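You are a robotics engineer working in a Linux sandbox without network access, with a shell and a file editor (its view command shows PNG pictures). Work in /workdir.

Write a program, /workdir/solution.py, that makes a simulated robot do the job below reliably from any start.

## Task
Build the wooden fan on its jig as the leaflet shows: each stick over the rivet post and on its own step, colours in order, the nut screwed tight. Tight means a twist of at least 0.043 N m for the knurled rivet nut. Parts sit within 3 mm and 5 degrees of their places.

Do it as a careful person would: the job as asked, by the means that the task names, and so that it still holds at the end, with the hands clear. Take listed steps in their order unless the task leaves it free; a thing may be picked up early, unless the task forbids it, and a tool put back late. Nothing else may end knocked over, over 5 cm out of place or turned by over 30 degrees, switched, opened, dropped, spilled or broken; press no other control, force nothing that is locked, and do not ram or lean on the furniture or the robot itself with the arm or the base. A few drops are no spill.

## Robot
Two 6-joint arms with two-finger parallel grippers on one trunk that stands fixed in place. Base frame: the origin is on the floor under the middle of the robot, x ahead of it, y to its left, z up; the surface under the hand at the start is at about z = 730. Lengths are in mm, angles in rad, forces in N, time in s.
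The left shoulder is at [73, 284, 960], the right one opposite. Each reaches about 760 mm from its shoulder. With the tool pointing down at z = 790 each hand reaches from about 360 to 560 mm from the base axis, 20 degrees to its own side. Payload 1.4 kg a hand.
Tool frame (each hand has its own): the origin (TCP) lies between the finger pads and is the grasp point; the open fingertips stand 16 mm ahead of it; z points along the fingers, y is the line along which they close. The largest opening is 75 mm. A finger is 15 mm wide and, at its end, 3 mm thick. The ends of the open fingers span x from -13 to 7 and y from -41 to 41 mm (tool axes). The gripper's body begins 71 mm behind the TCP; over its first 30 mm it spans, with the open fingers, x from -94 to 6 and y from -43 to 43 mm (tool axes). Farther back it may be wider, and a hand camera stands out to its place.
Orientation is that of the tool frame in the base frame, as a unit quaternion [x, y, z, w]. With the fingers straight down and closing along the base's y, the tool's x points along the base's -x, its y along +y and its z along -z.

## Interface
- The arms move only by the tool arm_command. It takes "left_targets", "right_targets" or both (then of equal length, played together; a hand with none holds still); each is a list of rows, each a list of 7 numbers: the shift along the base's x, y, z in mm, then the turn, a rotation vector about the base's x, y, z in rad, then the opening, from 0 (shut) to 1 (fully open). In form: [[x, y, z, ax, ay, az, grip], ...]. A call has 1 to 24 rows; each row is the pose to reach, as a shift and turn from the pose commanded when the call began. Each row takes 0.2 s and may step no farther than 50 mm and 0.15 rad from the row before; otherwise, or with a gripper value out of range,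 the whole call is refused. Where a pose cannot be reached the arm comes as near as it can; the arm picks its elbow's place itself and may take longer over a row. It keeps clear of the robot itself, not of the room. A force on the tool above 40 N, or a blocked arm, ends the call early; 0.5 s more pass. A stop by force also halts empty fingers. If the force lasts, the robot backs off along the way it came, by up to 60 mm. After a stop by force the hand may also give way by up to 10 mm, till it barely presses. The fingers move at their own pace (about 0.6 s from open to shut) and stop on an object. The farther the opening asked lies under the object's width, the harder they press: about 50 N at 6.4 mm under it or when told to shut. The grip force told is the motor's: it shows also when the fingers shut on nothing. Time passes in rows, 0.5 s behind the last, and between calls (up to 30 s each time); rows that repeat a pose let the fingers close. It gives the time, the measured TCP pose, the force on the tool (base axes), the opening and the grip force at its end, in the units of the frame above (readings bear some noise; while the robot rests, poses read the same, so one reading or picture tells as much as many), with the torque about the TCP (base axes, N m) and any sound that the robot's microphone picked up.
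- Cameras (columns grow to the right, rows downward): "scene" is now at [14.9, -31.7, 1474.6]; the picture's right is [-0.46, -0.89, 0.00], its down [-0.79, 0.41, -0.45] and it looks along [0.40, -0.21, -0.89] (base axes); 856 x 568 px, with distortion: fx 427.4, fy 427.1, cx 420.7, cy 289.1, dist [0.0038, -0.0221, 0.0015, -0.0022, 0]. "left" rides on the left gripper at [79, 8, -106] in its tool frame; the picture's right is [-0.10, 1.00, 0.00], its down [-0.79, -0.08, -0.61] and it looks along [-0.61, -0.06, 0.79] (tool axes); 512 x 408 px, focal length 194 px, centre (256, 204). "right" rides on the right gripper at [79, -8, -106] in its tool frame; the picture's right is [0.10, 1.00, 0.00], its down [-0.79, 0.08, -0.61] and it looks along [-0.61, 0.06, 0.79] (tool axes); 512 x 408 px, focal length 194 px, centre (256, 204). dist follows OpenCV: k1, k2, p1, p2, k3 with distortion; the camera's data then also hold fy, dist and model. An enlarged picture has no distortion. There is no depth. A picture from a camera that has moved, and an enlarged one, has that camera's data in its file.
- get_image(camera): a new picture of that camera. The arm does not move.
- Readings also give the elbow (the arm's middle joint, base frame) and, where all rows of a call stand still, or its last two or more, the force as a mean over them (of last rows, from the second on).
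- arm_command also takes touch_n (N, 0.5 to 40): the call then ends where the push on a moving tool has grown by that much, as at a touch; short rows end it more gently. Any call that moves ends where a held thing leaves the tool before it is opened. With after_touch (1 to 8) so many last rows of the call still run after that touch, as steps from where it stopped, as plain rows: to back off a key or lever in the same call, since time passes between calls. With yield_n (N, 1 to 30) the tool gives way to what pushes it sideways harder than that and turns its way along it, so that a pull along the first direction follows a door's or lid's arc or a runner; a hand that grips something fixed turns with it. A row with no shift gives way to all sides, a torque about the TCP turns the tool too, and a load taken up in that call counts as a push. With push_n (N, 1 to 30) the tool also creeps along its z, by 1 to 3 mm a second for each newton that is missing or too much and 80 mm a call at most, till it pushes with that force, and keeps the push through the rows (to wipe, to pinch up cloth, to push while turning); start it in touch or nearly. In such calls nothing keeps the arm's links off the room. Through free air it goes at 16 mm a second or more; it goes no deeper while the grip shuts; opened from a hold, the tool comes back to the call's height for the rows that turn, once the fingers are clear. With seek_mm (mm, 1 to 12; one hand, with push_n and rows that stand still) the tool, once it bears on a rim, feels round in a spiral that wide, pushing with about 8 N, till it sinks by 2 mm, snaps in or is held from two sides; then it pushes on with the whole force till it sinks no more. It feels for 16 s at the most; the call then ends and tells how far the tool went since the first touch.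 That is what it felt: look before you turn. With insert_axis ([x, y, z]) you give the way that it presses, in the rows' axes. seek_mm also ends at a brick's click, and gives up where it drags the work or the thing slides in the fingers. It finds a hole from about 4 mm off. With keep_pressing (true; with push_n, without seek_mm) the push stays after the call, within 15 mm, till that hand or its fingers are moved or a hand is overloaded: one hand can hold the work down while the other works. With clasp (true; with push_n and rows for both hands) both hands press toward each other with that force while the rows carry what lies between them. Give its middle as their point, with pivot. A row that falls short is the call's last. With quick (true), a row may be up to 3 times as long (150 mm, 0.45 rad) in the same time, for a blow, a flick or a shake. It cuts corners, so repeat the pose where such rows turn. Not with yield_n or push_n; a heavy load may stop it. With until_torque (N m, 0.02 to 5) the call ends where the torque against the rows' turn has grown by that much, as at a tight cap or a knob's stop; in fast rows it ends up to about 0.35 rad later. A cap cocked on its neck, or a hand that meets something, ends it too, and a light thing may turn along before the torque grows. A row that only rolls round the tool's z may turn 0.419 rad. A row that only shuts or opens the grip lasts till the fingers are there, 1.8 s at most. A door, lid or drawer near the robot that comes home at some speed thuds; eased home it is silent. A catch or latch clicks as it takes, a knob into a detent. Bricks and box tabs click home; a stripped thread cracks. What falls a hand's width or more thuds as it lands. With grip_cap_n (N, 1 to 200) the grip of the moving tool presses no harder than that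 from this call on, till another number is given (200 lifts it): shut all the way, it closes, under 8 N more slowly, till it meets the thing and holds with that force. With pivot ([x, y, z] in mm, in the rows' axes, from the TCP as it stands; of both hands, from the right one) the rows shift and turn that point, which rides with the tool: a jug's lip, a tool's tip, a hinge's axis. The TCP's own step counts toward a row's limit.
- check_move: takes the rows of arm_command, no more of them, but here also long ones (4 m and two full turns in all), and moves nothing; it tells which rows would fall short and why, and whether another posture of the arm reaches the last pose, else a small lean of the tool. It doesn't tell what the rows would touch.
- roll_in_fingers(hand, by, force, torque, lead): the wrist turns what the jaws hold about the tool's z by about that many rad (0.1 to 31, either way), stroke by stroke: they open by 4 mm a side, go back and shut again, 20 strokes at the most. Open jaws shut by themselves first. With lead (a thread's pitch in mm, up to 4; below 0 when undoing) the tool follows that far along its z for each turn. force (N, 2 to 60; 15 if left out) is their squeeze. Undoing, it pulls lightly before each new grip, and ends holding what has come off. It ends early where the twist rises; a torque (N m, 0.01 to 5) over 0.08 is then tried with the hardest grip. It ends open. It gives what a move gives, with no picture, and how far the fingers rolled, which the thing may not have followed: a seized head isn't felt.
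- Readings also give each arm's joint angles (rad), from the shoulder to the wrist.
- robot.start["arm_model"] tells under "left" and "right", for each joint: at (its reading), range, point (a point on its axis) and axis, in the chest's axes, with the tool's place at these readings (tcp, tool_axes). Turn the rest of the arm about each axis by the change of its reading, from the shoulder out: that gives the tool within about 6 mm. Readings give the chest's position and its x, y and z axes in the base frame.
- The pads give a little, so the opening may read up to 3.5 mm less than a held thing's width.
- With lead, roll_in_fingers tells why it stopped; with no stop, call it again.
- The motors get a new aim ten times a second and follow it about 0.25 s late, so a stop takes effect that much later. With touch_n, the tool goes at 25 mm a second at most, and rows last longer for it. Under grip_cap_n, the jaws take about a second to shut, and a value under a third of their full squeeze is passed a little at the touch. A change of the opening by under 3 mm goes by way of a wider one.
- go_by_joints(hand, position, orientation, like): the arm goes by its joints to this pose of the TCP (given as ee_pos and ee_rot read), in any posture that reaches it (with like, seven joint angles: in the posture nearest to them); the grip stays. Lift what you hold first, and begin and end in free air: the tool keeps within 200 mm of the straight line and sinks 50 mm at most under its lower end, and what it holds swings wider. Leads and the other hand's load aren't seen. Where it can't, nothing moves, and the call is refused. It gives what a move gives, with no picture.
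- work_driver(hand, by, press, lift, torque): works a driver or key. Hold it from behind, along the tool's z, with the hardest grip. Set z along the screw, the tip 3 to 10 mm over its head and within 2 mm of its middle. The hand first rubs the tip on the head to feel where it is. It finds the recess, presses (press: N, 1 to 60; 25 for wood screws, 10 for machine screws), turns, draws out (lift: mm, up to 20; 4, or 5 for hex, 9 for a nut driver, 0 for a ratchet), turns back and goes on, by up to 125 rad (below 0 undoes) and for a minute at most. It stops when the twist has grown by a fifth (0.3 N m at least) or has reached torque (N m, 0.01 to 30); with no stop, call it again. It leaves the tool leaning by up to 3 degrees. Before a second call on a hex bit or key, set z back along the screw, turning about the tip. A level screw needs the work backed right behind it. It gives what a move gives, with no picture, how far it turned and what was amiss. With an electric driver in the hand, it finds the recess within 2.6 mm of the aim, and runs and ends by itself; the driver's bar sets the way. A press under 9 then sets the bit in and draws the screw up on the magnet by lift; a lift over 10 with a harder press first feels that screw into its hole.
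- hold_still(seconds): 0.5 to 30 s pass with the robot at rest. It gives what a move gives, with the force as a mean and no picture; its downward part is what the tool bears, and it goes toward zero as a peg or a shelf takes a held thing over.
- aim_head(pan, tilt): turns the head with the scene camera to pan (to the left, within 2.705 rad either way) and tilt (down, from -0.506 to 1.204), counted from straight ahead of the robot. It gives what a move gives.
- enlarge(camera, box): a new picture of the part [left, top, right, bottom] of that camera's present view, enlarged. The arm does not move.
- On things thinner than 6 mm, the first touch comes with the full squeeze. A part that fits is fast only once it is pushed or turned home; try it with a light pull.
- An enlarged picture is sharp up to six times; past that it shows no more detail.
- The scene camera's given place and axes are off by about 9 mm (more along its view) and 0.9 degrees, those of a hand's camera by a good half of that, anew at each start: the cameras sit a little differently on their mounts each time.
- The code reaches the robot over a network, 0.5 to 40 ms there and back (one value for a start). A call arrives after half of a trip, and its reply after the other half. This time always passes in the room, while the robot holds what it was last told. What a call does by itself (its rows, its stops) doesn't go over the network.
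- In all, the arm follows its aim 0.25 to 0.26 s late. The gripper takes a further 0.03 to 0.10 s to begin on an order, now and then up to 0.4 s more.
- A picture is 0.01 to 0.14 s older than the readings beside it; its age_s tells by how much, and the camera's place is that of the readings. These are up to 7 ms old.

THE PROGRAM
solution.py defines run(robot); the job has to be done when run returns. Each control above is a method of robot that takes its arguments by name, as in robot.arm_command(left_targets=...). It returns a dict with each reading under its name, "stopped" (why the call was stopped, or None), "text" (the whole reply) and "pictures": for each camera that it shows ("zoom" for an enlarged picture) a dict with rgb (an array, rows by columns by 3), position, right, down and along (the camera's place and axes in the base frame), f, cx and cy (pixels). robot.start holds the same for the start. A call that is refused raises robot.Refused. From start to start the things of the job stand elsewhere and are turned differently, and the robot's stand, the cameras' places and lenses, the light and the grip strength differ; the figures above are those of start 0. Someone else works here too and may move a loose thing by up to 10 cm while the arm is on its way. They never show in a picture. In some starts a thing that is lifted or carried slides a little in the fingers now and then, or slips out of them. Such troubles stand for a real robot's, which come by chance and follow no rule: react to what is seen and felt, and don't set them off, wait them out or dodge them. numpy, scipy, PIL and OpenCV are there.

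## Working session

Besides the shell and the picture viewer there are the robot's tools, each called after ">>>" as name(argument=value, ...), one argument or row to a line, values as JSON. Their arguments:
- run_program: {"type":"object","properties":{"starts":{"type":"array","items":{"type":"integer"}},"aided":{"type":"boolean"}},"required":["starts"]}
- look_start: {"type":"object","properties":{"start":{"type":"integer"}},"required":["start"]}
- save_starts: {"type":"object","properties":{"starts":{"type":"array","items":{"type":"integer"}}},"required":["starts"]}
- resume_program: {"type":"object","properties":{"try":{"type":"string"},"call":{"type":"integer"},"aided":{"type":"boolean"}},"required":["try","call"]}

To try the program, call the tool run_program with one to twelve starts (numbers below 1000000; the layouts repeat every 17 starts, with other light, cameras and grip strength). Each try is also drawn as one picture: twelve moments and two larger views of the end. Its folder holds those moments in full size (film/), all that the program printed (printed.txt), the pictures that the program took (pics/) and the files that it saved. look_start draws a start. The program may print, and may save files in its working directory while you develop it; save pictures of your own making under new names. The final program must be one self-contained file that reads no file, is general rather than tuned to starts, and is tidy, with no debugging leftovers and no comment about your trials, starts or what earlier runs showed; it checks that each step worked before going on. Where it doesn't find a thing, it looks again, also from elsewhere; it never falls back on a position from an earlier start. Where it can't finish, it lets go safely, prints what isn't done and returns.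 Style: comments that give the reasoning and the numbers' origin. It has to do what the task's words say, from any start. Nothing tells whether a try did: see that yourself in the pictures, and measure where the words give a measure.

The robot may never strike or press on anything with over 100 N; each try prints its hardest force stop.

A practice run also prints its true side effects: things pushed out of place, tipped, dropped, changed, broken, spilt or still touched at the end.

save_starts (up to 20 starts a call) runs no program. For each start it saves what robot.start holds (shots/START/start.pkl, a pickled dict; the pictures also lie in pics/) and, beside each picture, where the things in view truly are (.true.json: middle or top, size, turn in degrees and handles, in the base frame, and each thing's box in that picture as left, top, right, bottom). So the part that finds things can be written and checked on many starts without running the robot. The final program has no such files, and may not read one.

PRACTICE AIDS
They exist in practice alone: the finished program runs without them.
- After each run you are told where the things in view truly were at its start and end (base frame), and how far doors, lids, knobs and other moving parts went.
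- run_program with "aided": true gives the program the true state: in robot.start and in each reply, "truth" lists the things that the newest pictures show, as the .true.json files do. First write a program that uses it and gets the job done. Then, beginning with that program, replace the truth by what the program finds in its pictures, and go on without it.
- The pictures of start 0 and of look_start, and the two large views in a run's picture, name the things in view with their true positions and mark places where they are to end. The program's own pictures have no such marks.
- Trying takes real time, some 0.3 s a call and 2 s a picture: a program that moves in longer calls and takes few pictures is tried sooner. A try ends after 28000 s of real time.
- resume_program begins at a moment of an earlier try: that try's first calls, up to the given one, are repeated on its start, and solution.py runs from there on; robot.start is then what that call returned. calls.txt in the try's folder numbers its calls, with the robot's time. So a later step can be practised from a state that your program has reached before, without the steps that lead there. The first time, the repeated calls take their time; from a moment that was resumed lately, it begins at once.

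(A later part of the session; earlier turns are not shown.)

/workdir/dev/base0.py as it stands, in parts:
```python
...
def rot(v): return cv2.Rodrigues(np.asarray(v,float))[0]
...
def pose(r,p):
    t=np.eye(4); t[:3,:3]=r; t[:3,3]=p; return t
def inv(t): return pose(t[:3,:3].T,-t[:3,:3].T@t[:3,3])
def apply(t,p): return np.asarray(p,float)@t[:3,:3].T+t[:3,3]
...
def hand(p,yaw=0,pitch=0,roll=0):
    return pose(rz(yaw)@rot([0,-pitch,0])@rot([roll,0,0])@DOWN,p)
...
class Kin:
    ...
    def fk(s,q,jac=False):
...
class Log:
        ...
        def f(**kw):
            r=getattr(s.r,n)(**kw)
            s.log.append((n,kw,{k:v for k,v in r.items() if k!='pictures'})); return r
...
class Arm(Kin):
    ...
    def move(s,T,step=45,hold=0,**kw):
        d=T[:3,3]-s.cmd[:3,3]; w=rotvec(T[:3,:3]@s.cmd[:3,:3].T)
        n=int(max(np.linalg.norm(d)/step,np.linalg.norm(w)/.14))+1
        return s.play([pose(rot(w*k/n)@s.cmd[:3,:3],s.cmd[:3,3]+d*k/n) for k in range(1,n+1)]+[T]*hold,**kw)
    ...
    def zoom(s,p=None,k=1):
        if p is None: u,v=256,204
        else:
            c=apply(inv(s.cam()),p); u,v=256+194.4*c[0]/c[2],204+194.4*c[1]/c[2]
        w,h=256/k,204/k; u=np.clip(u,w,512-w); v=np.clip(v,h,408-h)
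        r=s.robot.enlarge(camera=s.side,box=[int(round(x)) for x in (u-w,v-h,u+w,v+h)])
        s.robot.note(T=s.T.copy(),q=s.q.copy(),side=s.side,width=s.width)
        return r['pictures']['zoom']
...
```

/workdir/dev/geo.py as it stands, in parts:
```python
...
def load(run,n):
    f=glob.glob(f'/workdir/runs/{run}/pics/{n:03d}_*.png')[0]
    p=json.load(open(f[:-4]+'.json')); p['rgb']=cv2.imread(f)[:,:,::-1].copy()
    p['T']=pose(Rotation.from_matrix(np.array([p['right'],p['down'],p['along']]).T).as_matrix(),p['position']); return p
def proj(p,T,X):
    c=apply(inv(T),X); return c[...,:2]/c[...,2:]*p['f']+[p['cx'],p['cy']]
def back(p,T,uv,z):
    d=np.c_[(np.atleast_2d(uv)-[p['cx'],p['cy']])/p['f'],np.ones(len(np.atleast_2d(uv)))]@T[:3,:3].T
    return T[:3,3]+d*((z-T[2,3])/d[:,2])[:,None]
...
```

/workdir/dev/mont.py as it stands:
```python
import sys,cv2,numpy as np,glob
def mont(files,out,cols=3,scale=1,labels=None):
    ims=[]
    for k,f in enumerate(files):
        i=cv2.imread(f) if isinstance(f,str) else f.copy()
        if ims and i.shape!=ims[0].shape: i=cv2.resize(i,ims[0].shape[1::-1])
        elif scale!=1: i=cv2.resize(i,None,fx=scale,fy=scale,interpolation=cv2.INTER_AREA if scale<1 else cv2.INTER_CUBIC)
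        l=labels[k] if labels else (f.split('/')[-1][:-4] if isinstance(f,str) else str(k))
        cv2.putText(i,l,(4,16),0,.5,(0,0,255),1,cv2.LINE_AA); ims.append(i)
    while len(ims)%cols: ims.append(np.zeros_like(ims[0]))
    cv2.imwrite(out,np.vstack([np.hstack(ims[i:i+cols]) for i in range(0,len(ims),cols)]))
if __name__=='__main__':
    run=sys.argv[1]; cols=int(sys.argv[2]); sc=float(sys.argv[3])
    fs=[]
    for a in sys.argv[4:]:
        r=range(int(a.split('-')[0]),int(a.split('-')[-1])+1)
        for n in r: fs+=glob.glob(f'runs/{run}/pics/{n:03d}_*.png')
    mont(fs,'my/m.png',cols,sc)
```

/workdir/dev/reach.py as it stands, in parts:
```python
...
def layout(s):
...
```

>>> run_program(
  starts=[0],
)

```text
start 0: the program ran to its end; ended at 16 s after 14 calls; force stops 0; side effects: none; picture: runs/008_start0/film.png
truly, at the start (base frame, mm): fan jig middle [395.0, -225.0, 755.0], turned -90.0 degrees; rivet post middle [223.0, -229.0, 756.0], turned 2.0 degrees; pearl washer middle [255.0, 130.0, 750.0], turned -90.0 degrees; pearl washer middle [272.0, -588.0, 750.0], turned -86.0 degrees; fan guard stick middle [443.0, -520.0, 750.0], turned -86.0 degrees; red fan stick middle [347.0, 74.0, 749.0], turned -90.0 degrees; orange fan stick middle [318.0, -529.0, 749.0], turned -86.0 degrees; yellow fan stick middle [473.0, 74.0, 749.0], turned -90.0 degrees; green fan stick middle [527.0, -513.0, 749.0], turned -86.0 degrees; blue fan stick middle [389.0, 74.0, 749.0], turned -90.0 degrees; blue fan stick middle [360.0, -526.0, 749.0], turned -86.0 degrees; green fan stick middle [515.0, 74.0, 749.0], turned -90.0 degrees; yellow fan stick middle [485.0, -517.0, 749.0], turned -86.0 degrees; orange fan stick middle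 [305.0, 74.0, 749.0], turned -90.0 degrees; red fan stick middle [401.0, -523.0, 749.0], turned -86.0 degrees; fan guard stick middle [431.0, 74.0, 750.0], turned -90.0 degrees
truly, at the end (base frame, mm): fan jig middle [395.0, -225.0, 755.0], turned -90.0 degrees; rivet post middle [223.0, -229.0, 756.0], turned 2.0 degrees; pearl washer middle [255.0, 130.0, 750.0], turned -90.0 degrees; fan guard stick middle [443.0, -520.0, 750.0], turned -86.0 degrees; red fan stick middle [347.0, 74.0, 749.0], turned -90.0 degrees; orange fan stick middle [318.0, -529.0, 749.0], turned -86.0 degrees; yellow fan stick middle [473.0, 74.0, 749.0], turned -90.0 degrees; green fan stick middle [527.0, -513.0, 749.0], turned -86.0 degrees; blue fan stick middle [389.0, 74.0, 749.0], turned -90.0 degrees; blue fan stick middle [360.0, -526.0, 749.0], turned -86.0 degrees; green fan stick middle [515.0, 74.0, 749.0], turned -90.0 degrees; yellow fan stick middle [485.0, -517.0, 749.0], turned -86.0 degrees; orange fan stick middle [305.0, 74.0, 749.0], turned -90.0 degrees; red fan stick middle [401.0, -523.0, 749.0], turned -86.0 degrees; fan guard stick middle [431.0, 74.0, 750.0], turned -90.0 degrees; knurled rivet nut middle [207.0, -411.0, 737.0], turned 161.0 degrees
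```

```bash
cd /workdir; ls runs/008_start0/pics; python3 - <<'E'
import sys; sys.path.insert(0,'dev')
from geo import *
fs=sorted(glob.glob('runs/008_start0/pics/*zoom.png'))
ims=[(np.clip((cv2.imread(f)/255.)**.6*1.1,0,1)*255).astype(np.uint8) for f in fs]
mont(ims,'my/m.png',3,1.1)
E
```

```text
000_left.json
000_left.png
000_right.json
000_right.png
000_scene.json
000_scene.png
006_zoom.json
006_zoom.png
007_zoom.json
007_zoom.png
008_zoom.json
008_zoom.png
010_zoom.json
010_zoom.png
011_zoom.json
011_zoom.png
012_zoom.json
012_zoom.png
015_zoom.json
015_zoom.png
016_zoom.json
016_zoom.png
```

View /workdir/my/m.png

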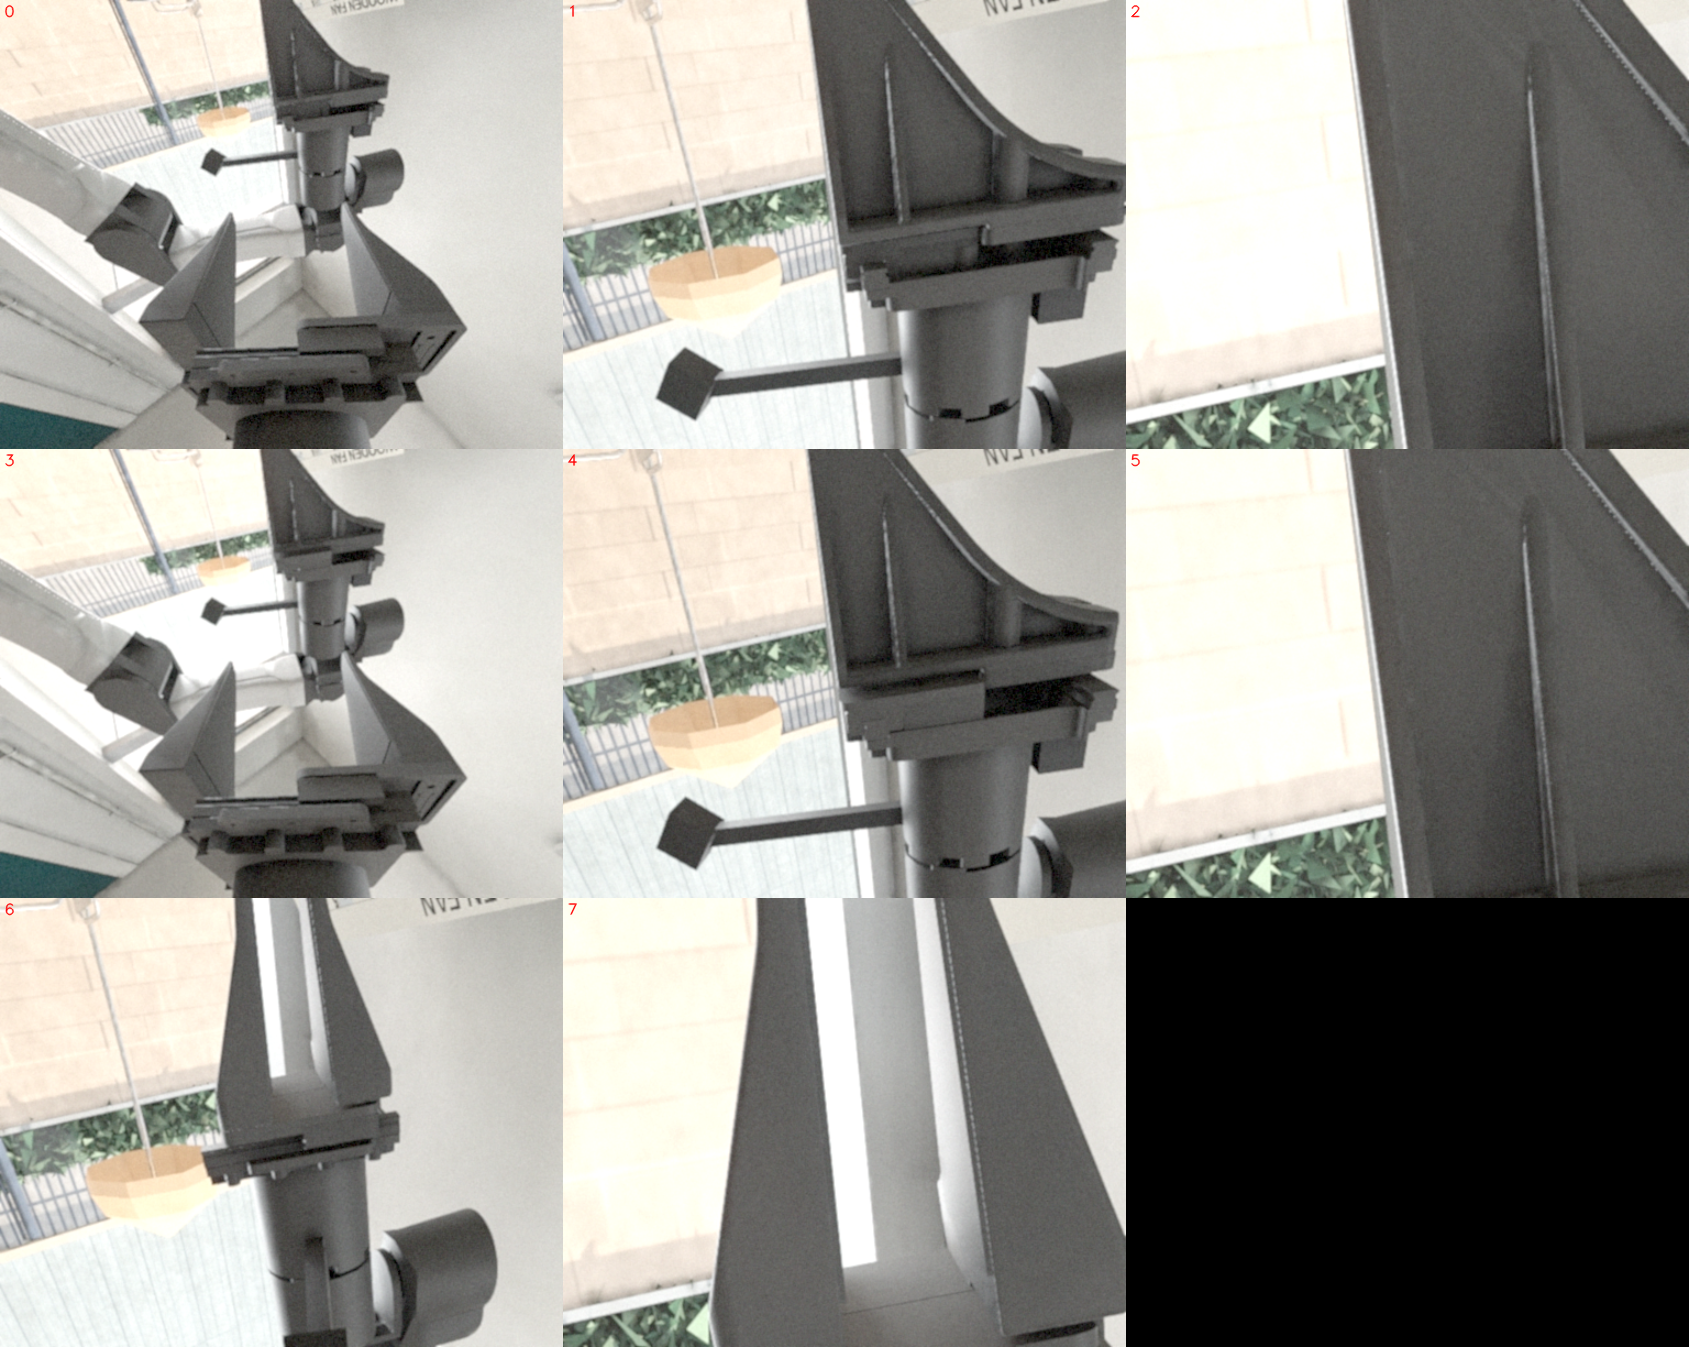

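```bash
cd /workdir; cat > dev/e4.py <<'E'
def main(robot):
    L=Arm(robot,'left'); A=Arm(robot,'right'); d=np.radians
    L.move(hand([270,330,1000]))
    az=np.arctan2(-400,320)
    A.grip=0.0
    A.move(hand([380,-100,1020],az+np.pi/2),hold=3)
    L.move(hand([60+400*np.cos(az),300+400*np.sin(az),1030],az,d(70)),hold=3)
    L.zoom([380,-100,1060],2); L.zoom([380,-100,1030],4); L.zoom([380,-100,1020],6)
    A.move(hand([380,-100,1020],az),hold=3,grip=.2)
    L.zoom([380,-100,1060],2); L.zoom([380,-100,1020],6)
    A.move(A.cmd,grip=0,hold=5);L.zoom([380,-100,1020],6)
E
cat dev/base0.py dev/e4.py > solution.py
```

```text
(no output)
```

>>> run_program(
  starts=[0],
)

```text
start 0: the program ran to its end; ended at 14 s after 11 calls; force stops 0; side effects: none; picture: runs/009_start0/film.png
truly, at the start (base frame, mm): fan jig middle [395.0, -225.0, 755.0], turned -90.0 degrees; rivet post middle [223.0, -229.0, 756.0], turned 2.0 degrees; pearl washer middle [255.0, 130.0, 750.0], turned -90.0 degrees; pearl washer middle [272.0, -588.0, 750.0], turned -86.0 degrees; fan guard stick middle [443.0, -520.0, 750.0], turned -86.0 degrees; red fan stick middle [347.0, 74.0, 749.0], turned -90.0 degrees; orange fan stick middle [318.0, -529.0, 749.0], turned -86.0 degrees; yellow fan stick middle [473.0, 74.0, 749.0], turned -90.0 degrees; green fan stick middle [527.0, -513.0, 749.0], turned -86.0 degrees; blue fan stick middle [389.0, 74.0, 749.0], turned -90.0 degrees; blue fan stick middle [360.0, -526.0, 749.0], turned -86.0 degrees; green fan stick middle [515.0, 74.0, 749.0], turned -90.0 degrees; yellow fan stick middle [485.0, -517.0, 749.0], turned -86.0 degrees; orange fan stick middle [305.0, 74.0, 749.0], turned -90.0 degrees; red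 fan stick middle [401.0, -523.0, 749.0], turned -86.0 degrees; fan guard stick middle [431.0, 74.0, 750.0], turned -90.0 degrees
truly, at the end (base frame, mm): fan jig middle [395.0, -225.0, 755.0], turned -90.0 degrees; rivet post middle [223.0, -229.0, 756.0], turned 2.0 degrees; pearl washer middle [255.0, 130.0, 750.0], turned -90.0 degrees; fan guard stick middle [443.0, -520.0, 750.0], turned -86.0 degrees; red fan stick middle [347.0, 74.0, 749.0], turned -90.0 degrees; orange fan stick middle [318.0, -529.0, 749.0], turned -86.0 degrees; yellow fan stick middle [473.0, 74.0, 749.0], turned -90.0 degrees; green fan stick middle [527.0, -513.0, 749.0], turned -86.0 degrees; blue fan stick middle [389.0, 74.0, 749.0], turned -90.0 degrees; blue fan stick middle [360.0, -526.0, 749.0], turned -86.0 degrees; green fan stick middle [515.0, 74.0, 749.0], turned -90.0 degrees; yellow fan stick middle [485.0, -517.0, 749.0], turned -86.0 degrees; orange fan stick middle [305.0, 74.0, 749.0], turned -90.0 degrees; red fan stick middle [401.0, -523.0, 749.0], turned -86.0 degrees; fan guard stick middle [431.0, 74.0, 750.0], turned -90.0 degrees; knurled rivet nut middle [207.0, -411.0, 737.0], turned 161.0 degrees
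```

```bash
cd /workdir; python3 - <<'E'
import sys; sys.path.insert(0,'dev')
from geo import *
fs=sorted(glob.glob('runs/009_start0/pics/*zoom.png'))
ims=[(np.clip((cv2.imread(f)/255.)**.6*1.1,0,1)*255).astype(np.uint8) for f in fs]
print(fs)
mont(ims,'my/m.png',3,1.1)
E
```

```text
['runs/009_start0/pics/005_zoom.png', 'runs/009_start0/pics/006_zoom.png', 'runs/009_start0/pics/007_zoom.png', 'runs/009_start0/pics/009_zoom.png', 'runs/009_start0/pics/010_zoom.png', 'runs/009_start0/pics/013_zoom.png']
```

View /workdir/my/m.png

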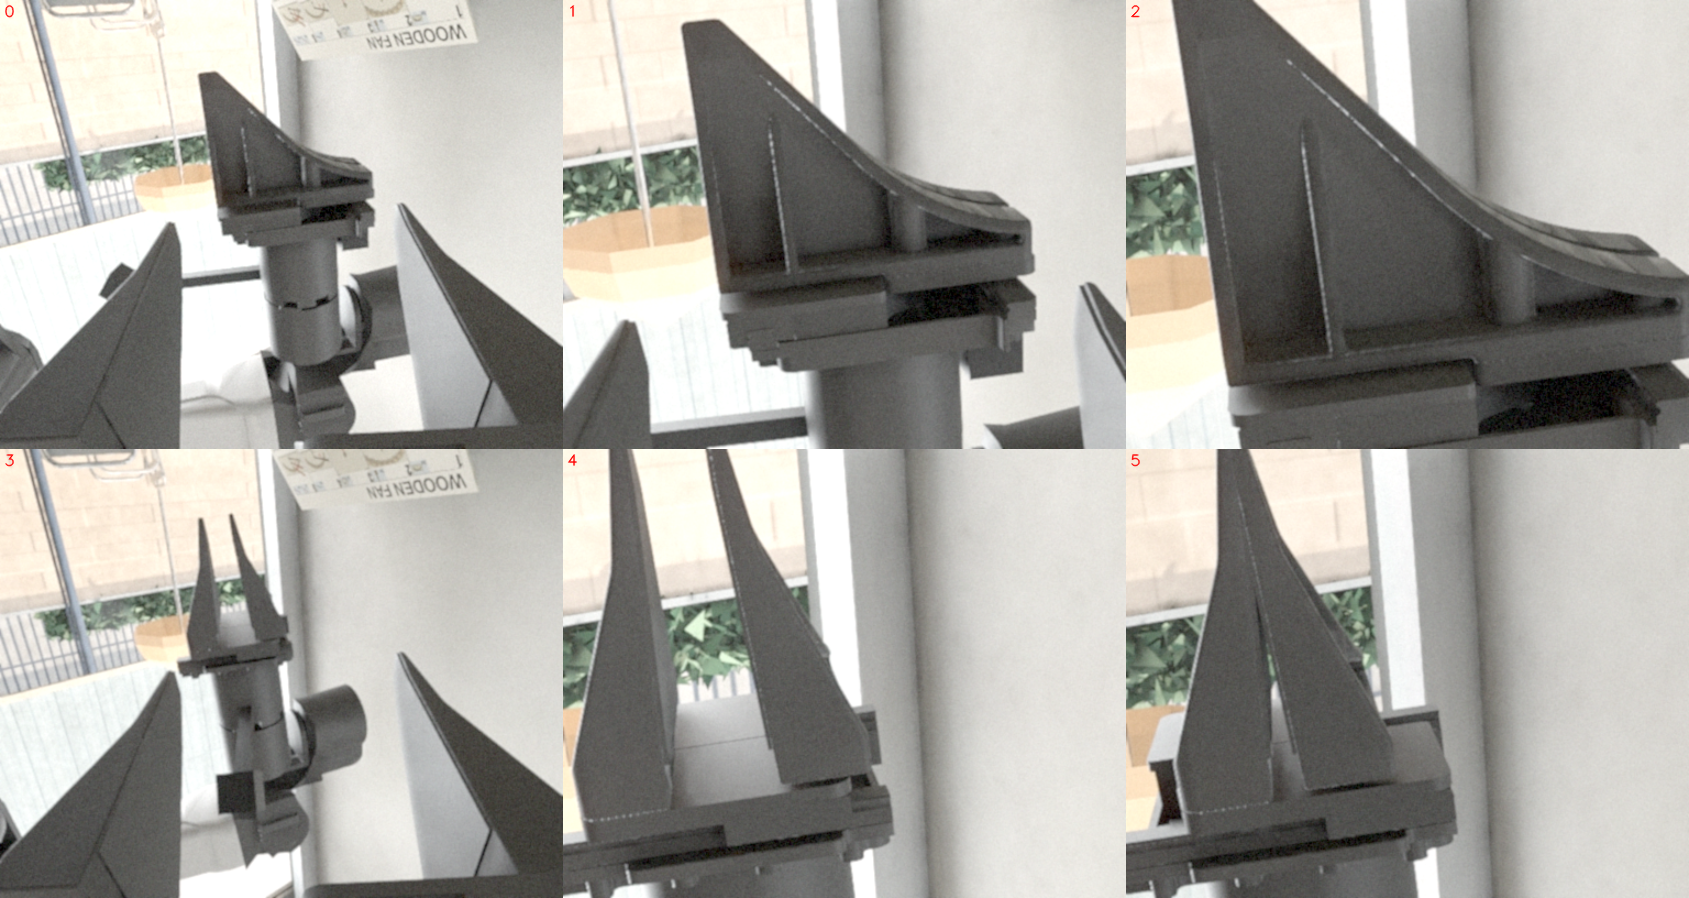

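```bash
cd /workdir; python3 - <<'E'
import sys; sys.path.insert(0,'dev')
from geo import *
l=pickle.load(open('runs/009_start0/log.pkl','rb'))
r=[x for x in l if x[0]=='enlarge'][0][2]
rr=[x[2] for x in l[:[x[0] for x in l].index('enlarge')]][-1]
T=pose(Rotation.from_quat(rr['right_ee_rot']).as_matrix(),rr['right_ee_pos'])
p=load('009_start0',6); C=inv(T)@p['T']; print(C)
k=8
X,Z=np.meshgrid(np.arange(30,-110,-1/k),np.arange(40,-80,-1/k))
uv=(proj(p,C,np.dstack([X,np.full_like(X,2*np.sign(C[1,3])),Z]))-.5).astype(np.float32)
im=cv2.remap(p['rgb'],uv[...,0],uv[...,1],cv2.INTER_CUBIC)[:,:,::-1]
im=(np.clip((im/255.)**.6*1.1,0,1)*255).astype(np.uint8)
for x in range(30,-110,-10): cv2.line(im,((30-x)*k,0),((30-x)*k,2000),(0,0,255),1); cv2.putText(im,str(x),((30-x)*k+2,12),0,.4,(255,0,0))
for z in range(40,-80,-10): cv2.line(im,(0,(40-z)*k),(2000,(40-z)*k),(0,0,255),1); cv2.putText(im,str(z),(2,(40-z)*k+12),0,.4,(255,0,0))
cv2.imwrite('my/m.png',im[:700,:800])
E
```

```text
[[ -1.     0.08  -0.03 -45.3 ]
 [  0.05   0.3   -0.95 271.1 ]
 [ -0.07  -0.95  -0.31  22.75]
 [  0.     0.     0.     1.  ]]
```

View /workdir/my/m.png

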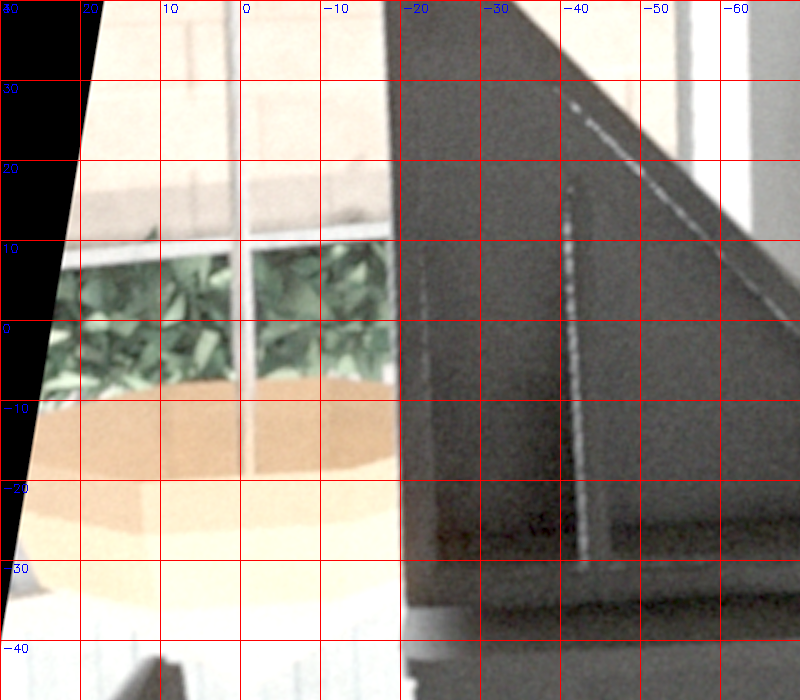

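```bash
cd /workdir
python3 - <<'E'
import sys; sys.path.insert(0,'dev')
from geo import *
ims=[];lab=[]
for s in (2,3,4,5,6,11,13,15,16):
    st=pickle.load(open(f'shots/{s}/start.pkl','rb')); ims.append(st['pictures']['scene']['rgb'][:,:,::-1].copy()); lab.append(str(s))
mont(ims,'my/m.png',3,.72,lab)
for s in range(17):
    st=pickle.load(open(f'shots/{s}/start.pkl','rb')); print(s,st['left_ee_pos'],st['right_ee_pos'],np.round(st['pictures']['scene']['position']))
E
```

```text
0 [269.3, -8.3, 949.3] [157.5, -534.6, 1015.4] [  15.  -32. 1475.]
1 [270.0, 34.9, 948.8] [359.8, -298.8, 946.5] [-414.  839. 2177.]
2 [356.5, 476.5, 950.7] [384.1, -270.5, 947.3] [-177.  580. 1420.]
3 [327.9, 222.5, 947.6] [314.3, -108.7, 983.6] [-142. 1007. 2278.]
4 [271.9, 0.5, 951.0] [268.4, -327.7, 947.4] [ 177.  155. 1751.]
5 [262.4, 76.2, 988.1] [337.1, -203.8, 948.0] [-424.  857. 2100.]
6 [362.7, 158.7, 949.2] [281.7, -179.6, 1011.0] [ -90.  704. 1914.]
7 [318.5, 91.3, 948.4] [342.1, -289.7, 946.6] [-450.  686. 2183.]
8 [312.8, 360.3, 945.5] [287.4, -270.0, 1003.3] [-356.  685. 1767.]
9 [325.0, 66.1, 950.1] [352.7, -290.0, 947.0] [ -69.  813. 2283.]
10 [307.3, 375.7, 944.8] [188.9, -531.8, 945.9] [ 311.  -71. 1858.]
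11 [315.4, 348.3, 943.3] [156.9, -536.7, 999.4] [-296.  963. 2083.]
12 [395.2, 399.6, 941.1] [279.8, -278.0, 998.3] [ -25.  395. 1661.]
13 [310.4, 366.7, 947.1] [175.9, -528.3, 946.3] [-625.  815. 1996.]
14 [271.5, 29.8, 949.5] [306.3, -300.0, 946.5] [-349.  969. 2047.]
15 [316.2, 346.4, 946.4] [242.0, -362.8, 946.2] [-328.  713. 1655.]
16 [380.5, 432.0, 949.2] [359.8, -307.3, 948.2] [-237.  936. 2166.]
```

View /workdir/my/m.png

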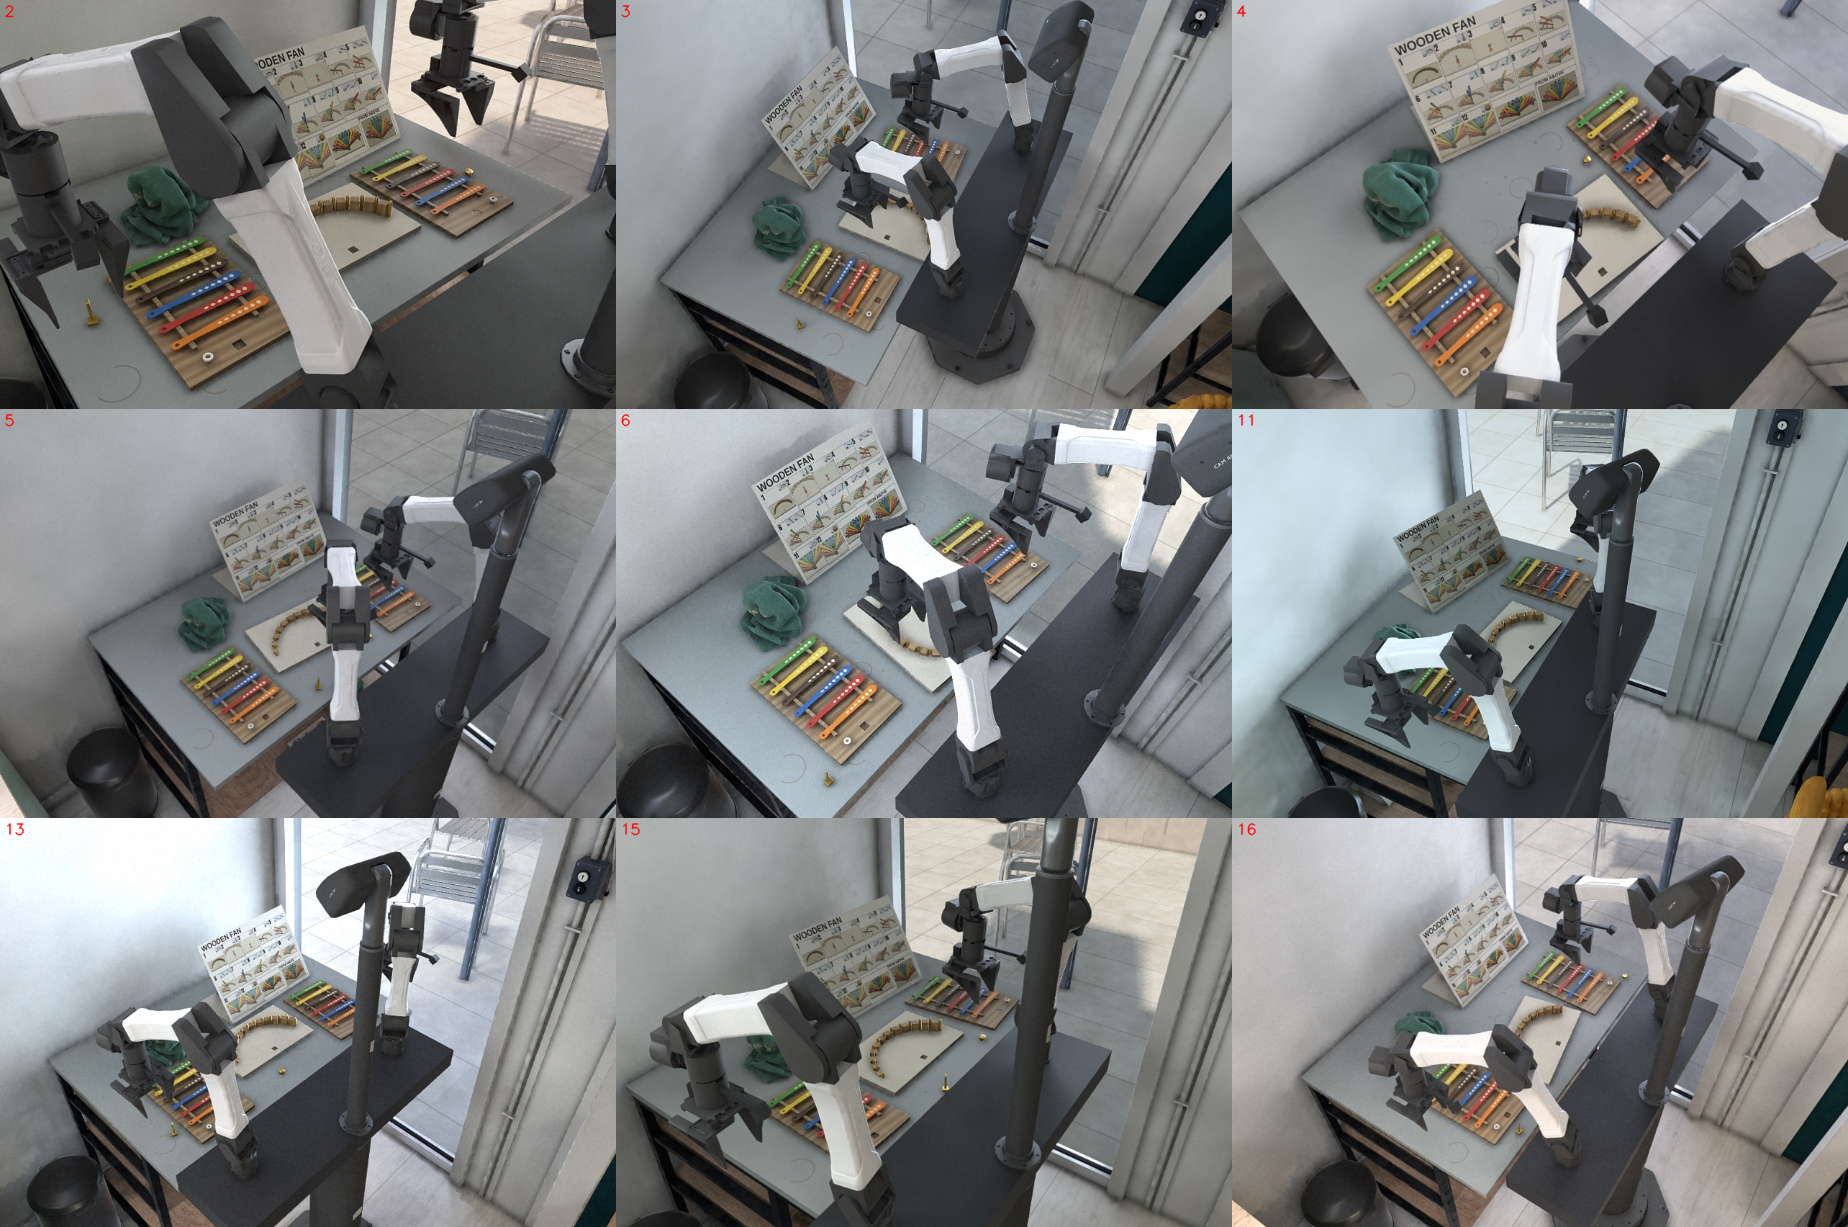

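```bash
cd /workdir; python3 - <<'E'
import sys; sys.path.insert(0,'dev')
from geo import *
def cam(s):
    st=pickle.load(open(f'shots/{s}/start.pkl','rb')); p=dict(st['pictures']['scene'])
    p['T']=pose(np.array([p['right'],p['down'],p['along']]).T,p['position']); return p
p=cam(0)
print('shelf',back(p,p['T'],[[200,495],[608,294],[708,432]],893))
print('leaflet base',back(p,p['T'],[[391,201],[531,124]],730))
def m(s,col,row,pts,z):
    p=cam(s); uv=(np.array(pts)-[col*616.3,row*409])/.72; return back(p,p['T'],uv,z)
print('shelf3',m(3,1,0,[[897,305],[968,357],[1072,133]],893))
print('shelf6',m(6,1,1,[[896,800],[1155,549]],893))
for s,c,r,pts in ((2,0,0,[[429,140]]),(3,1,0,[[808,192],[880,125]]),(4,2,0,[[1442,163],[1586,93]]),(5,0,1,[[246,601],[326,555]]),(6,1,1,[[801,585],[912,512]]),(11,2,1,[[1431,613],[1505,556]]),(15,1,2,[[828,1012],[922,966]]),(16,2,2,[[1455,1015],[1527,938]])):
    print(s,'leaflet',m(s,c,r,pts,730).round().tolist())
for s,c,r,pts in ((2,0,0,[[168,215]]),(3,1,0,[[780,230]]),(4,2,0,[[1400,200]]),(5,0,1,[[203,628]]),(6,1,1,[[775,618]])):
    print(s,'cloth',m(s,c,r,pts,750).round().tolist())
from reach import layout
for s in range(17):
    Jg,S,th=layout(s); print(s,Jg[:2,3].round(),'green L',S[5][1][:2,3].round(),'R',S[11][1][:2,3].round(),[(t['name'][:6],t['centre'][:2]) for t in th if 'fan' not in t['name']])
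E
```

```text
shelf [[ 149.72  203.21  893.  ]
 [ 137.1  -415.41  893.  ]
 [ -82.69 -403.33  893.  ]]
leaflet base [[ 569.38 -247.43  730.  ]
 [ 623.11 -650.    730.  ]]
shelf3 [[ 196.3   430.35  893.  ]
 [ -33.39  482.95  893.  ]
 [ -53.54 -389.14  893.  ]]
shelf6 [[ 171.13  464.16  893.  ]
 [  99.45 -435.93  893.  ]]
2 leaflet [[649.0, -517.0, 730.0]]
3 leaflet [[709.0, 110.0, 730.0], [631.0, -281.0, 730.0]]
4 leaflet [[741.0, -31.0, 730.0], [651.0, -453.0, 730.0]]
5 leaflet [[749.0, 62.0, 730.0], [742.0, -320.0, 730.0]]
6 leaflet [[816.0, 150.0, 730.0], [776.0, -275.0, 730.0]]
11 leaflet [[673.0, -209.0, 730.0], [590.0, -624.0, 730.0]]
15 leaflet [[748.0, -295.0, 730.0], [689.0, -709.0, 730.0]]
16 leaflet [[726.0, -42.0, 730.0], [745.0, -535.0, 730.0]]
2 cloth [[743.0, 201.0, 750.0]]
3 cloth [[698.0, 294.0, 750.0]]
4 cloth [[717.0, 109.0, 750.0]]
5 cloth [[727.0, 258.0, 750.0]]
6 cloth [[768.0, 280.0, 750.0]]
0 [ 317. -225.] green L [515. 154.] R [ 521. -434.] [('rivet ', [223.0, -229.0]), ('pearl ', [255.0, 130.0]), ('pearl ', [272.0, -588.0])]
1 [317. -75.] green L [515. 304.] R [ 533. -322.] [('rivet ', [288.0, 415.0]), ('pearl ', [255.0, 280.0]), ('pearl ', [255.0, -416.0])]
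2 [417. -25.] green L [615. 354.] R [ 609. -234.] [('rivet ', [550.0, 433.0]), ('pearl ', [355.0, 330.0]), ('pearl ', [351.0, -373.0])]
3 [334. 167.] green L [515. 454.] R [517. -99.] [('rivet ', [419.0, 545.0]), ('pearl ', [255.0, 430.0]), ('pearl ', [273.0, -261.0])]
4 [ 257. -133.] green L [555. 261.] R [ 567. -356.] [('rivet ', [231.0, 201.0]), ('pearl ', [296.0, 228.0]), ('pearl ', [307.0, -492.0])]
5 [443.  27.] green L [597. 413.] R [ 606. -223.] [('rivet ', [320.0, 139.0]), ('pearl ', [339.0, 381.0]), ('pearl ', [341.0, -348.0])]
6 [443. -41.] green L [615. 404.] R [ 602. -227.] [('rivet ', [325.0, 468.0]), ('pearl ', [355.0, 380.0]), ('pearl ', [336.0, -348.0])]
7 [417. -25.] green L [619. 354.] R [ 614. -295.] [('rivet ', [307.0, 129.0]), ('pearl ', [359.0, 338.0]), ('pearl ', [343.0, -406.0])]
8 [ 317. -125.] green L [505. 258.] R [ 515. -346.] [('rivet ', [552.0, -36.0]), ('pearl ', [244.0, 241.0]), ('pearl ', [255.0, -480.0])]
9 [417. -25.] green L [615. 354.] R [ 597. -257.] [('rivet ', [487.0, 392.0]), ('pearl ', [355.0, 330.0]), ('pearl ', [339.0, -396.0])]
10 [ 417. -125.] green L [615. 254.] R [ 609. -377.] [('rivet ', [484.0, 293.0]), ('pearl ', [355.0, 230.0]), ('pearl ', [338.0, -490.0])]
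11 [ 270. -210.] green L [515. 154.] R [ 493. -481.] [('rivet ', [208.0, 122.0]), ('pearl ', [255.0, 130.0]), ('pearl ', [231.0, -611.0])]
12 [ 367. -125.] green L [565. 254.] R [ 560. -337.] [('rivet ', [237.0, 198.0]), ('pearl ', [305.0, 230.0]), ('pearl ', [318.0, -502.0])]
13 [ 420. -144.] green L [565. 254.] R [ 574. -380.] [('rivet ', [370.0, 308.0]), ('pearl ', [305.0, 230.0]), ('pearl ', [306.0, -497.0])]
14 [367. -75.] green L [565. 304.] R [ 582. -361.] [('rivet ', [368.0, 354.0]), ('pearl ', [305.0, 280.0]), ('pearl ', [306.0, -458.0])]
15 [ 367. -275.] green L [552. 101.] R [ 567. -506.] [('rivet ', [250.0, -203.0]), ('pearl ', [291.0, 88.0]), ('pearl ', [320.0, -664.0])]
16 [320. -93.] green L [565. 304.] R [ 565. -296.] [('rivet ', [246.0, 250.0]), ('pearl ', [305.0, 280.0]), ('pearl ', [305.0, -430.0])]
```

```bash
cd /workdir; python3 - <<'E'
import sys; sys.path.insert(0,'dev')
from geo import *
np.set_printoptions(precision=3,suppress=True)
for s,side in ((0,'right'),(0,'left'),(7,'right')):
    st=pickle.load(open(f'shots/{s}/start.pkl','rb')); K=Kin(st,side)
    q=np.array([0,0,np.pi/2,np.pi/2,np.pi/2,0]); 
    t=np.eye(4)
    print(side,K.at,K.lim.tolist())
    for a,p,d in zip(K.axis,K.point,q-K.at):
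        print('  ',t[:3,:3]@a,apply(t,p)); r=rot(a*d); t=t@pose(r,p-r@p)
    print(K.fk(q)[:3])
print(st['text'][:1500]); print({k:v for k,v in st.items() if k not in('pictures','arm_model','text')})
E
```

```text
right [-1.027  0.013  1.672  1.453  1.574 -1.017] [[-2.58309, 3.01942], [-1.53589, 2.05949], [0.03491, 3.05433], [-1.53589, 1.53589], [0.03491, 3.10669], [-2.05949, 2.05949]]
   [0. 0. 1.] [  60.  -300.   919.1]
   [-0.  1.  0.] [  80.014 -299.938  960.   ]
   [-0.  1.  0.] [  80.012 -299.982 1224.021]
   [-0.  1. -0.] [ 325.035 -299.952 1283.976]
   [-1. -0.  0.] [ 364.526 -300.033 1210.017]
   [-0. -0. -1.] [ 324.99  -299.975 1174.675]
[[  -1.       0.      -0.     280.926]
 [   0.       1.      -0.    -300.004]
 [   0.      -0.      -1.    1043.663]]
left [0.887 0.518 1.293 1.344 1.578 0.871] [[-2.58309, 3.01942], [-1.53589, 2.05949], [0.03491, 3.05433], [-1.53589, 1.53589], [0.03491, 3.10669], [-2.05949, 2.05949]]
   [ 0.  0. -1.] [ 60.  300.  919.1]
   [0. 1. 0.] [ 79.975 299.978 960.   ]
   [0. 1. 0.] [  79.984  299.959 1223.993]
   [0. 1. 0.] [ 325.003  299.915 1284.005]
   [ 1. -0. -0.] [ 364.491  300.01  1209.916]
   [ 0. -0.  1.] [ 325.047  300.001 1174.695]
[[  -1.      -0.      -0.     281.028]
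 [  -0.       1.       0.     300.024]
 [   0.       0.      -1.    1043.673]]
right [0.027 0.213 1.721 1.207 1.559 0.023] [[-2.58309, 3.01942], [-1.53589, 2.05949], [0.03491, 3.05433], [-1.53589, 1.53589], [0.03491, 3.10669], [-2.05949, 2.05949]]
   [0. 0. 1.] [  60.  -300.   919.1]
   [0. 1. 0.] [  80.009 -299.931  960.   ]
   [0. 1. 0.] [  80.044 -300.01  1223.969]
   [0. 1. 0.] [ 324.994 -299.949 1283.961]
   [-1.  0. -0.] [ 364.468 -299.997 1209.94 ]
   [-0.  0. -1.] [ 325.047 -299.977 1174.658]
[[  -1.       0.       0.     281.019]
 [   0.       1.       0.    -300.01 ]
 [  -0.       0.      -1.    1043.66 ]]
time_s: 0.0
left_ee_pos: [318.5, 91.3, 948.4]
left_ee_rot: [0.008, 1.0, -0.006, -0.001]
left_wrist_force: [-0.1, 0.0, 0.1]
left_torque: [-0.02, -0.01, -0.01]
left_grip_width: 75.0
left_gripper_force: 0.1
left_joint angles: [0.6, 0.368, 0.0, 1.513, 1.255, 1.56, 0.585]
left_elbow: [154.9, 235.1, 1206.1]
right_ee_pos: [342.1, -289.7, 946.6]
right_ee_rot: [-0.002, 1.0, 0.006, 0.0]
right_wrist_force: [-0.4, -0.6, -0.2]
right_torque: [0.02, -0.01, 0.02]
right_grip_width: 75.0
right_gripper_force: 0.0
right_joint angles: [0.026, 0.213, 0.0, 1.721, 1.208, 1.559, 0.023]
right_elbow: [136.2, -298.0, 1218.0]
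chest position: [0.1, 0.1, 960.1]
chest axes: [[1.0, -0.0004, 0.0], [0.0004, 1.0, 0.0], [0.0, 0.0, 1.0]]
{'stopped': None, 'time_s': 0.0, 'left_ee_pos': [318.5, 91.3, 948.4], 'left_ee_rot': [0.008, 1.0, -0.006, -0.001], 'left_wrist_force': [-0.1, 0.0, 0.1], 'left_torque': [-0.02, -0.01, -0.01], 'left_grip_width': 75.0, 'left_gripper_force': 0.1, 'left_joint angles': [0.6, 0.368, 0.0, 1.513, 1.255, 1.56, 0.585], 'left_elbow': [154.9, 235.1, 1206.1], 'right_ee_pos': [342.1, -289.7, 946.6], 'right_ee_rot': [-0.002, 1.0, 0.006, 0.0], 'right_wrist_force': [-0.4, -0.6, -0.2], 'right_torque': [0.02, -0.01, 0.02], 'right_grip_width': 75.0, 'right_gripper_force': 0.0, 'right_joint angles': [0.026, 0.213, 0.0, 1.721, 1.208, 1.559, 0.023], 'right_elbow': [136.2, -298.0, 1218.0], 'chest position': [0.1, 0.1, 960.1], 'chest axes': [[1.0, -0.0004, 0.0], [0.0004, 1.0, 0.0], [0.0, 0.0, 1.0]]}
```

```bash
cd /workdir
python3 - <<'E'
import sys; sys.path.insert(0,'dev')
from geo import *
fs=[]
for n in list(range(52,60))+list(range(62,67))+list(range(68,74)):
    try:
        p=load('004_start0',n)
        if p['f']>700: fs.append(f'runs/004_start0/pics/{n:03d}_zoom.png')
    except: pass
print(fs)
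ims=[cv2.resize(cv2.imread(f)[104:304,156:356],None,fx=2,fy=2,interpolation=cv2.INTER_CUBIC) for f in fs]
mont(ims,'my/m.png',4,1,[f[-12:-9] for f in fs])
E
```

```text
['runs/004_start0/pics/069_zoom.png', 'runs/004_start0/pics/073_zoom.png']
```

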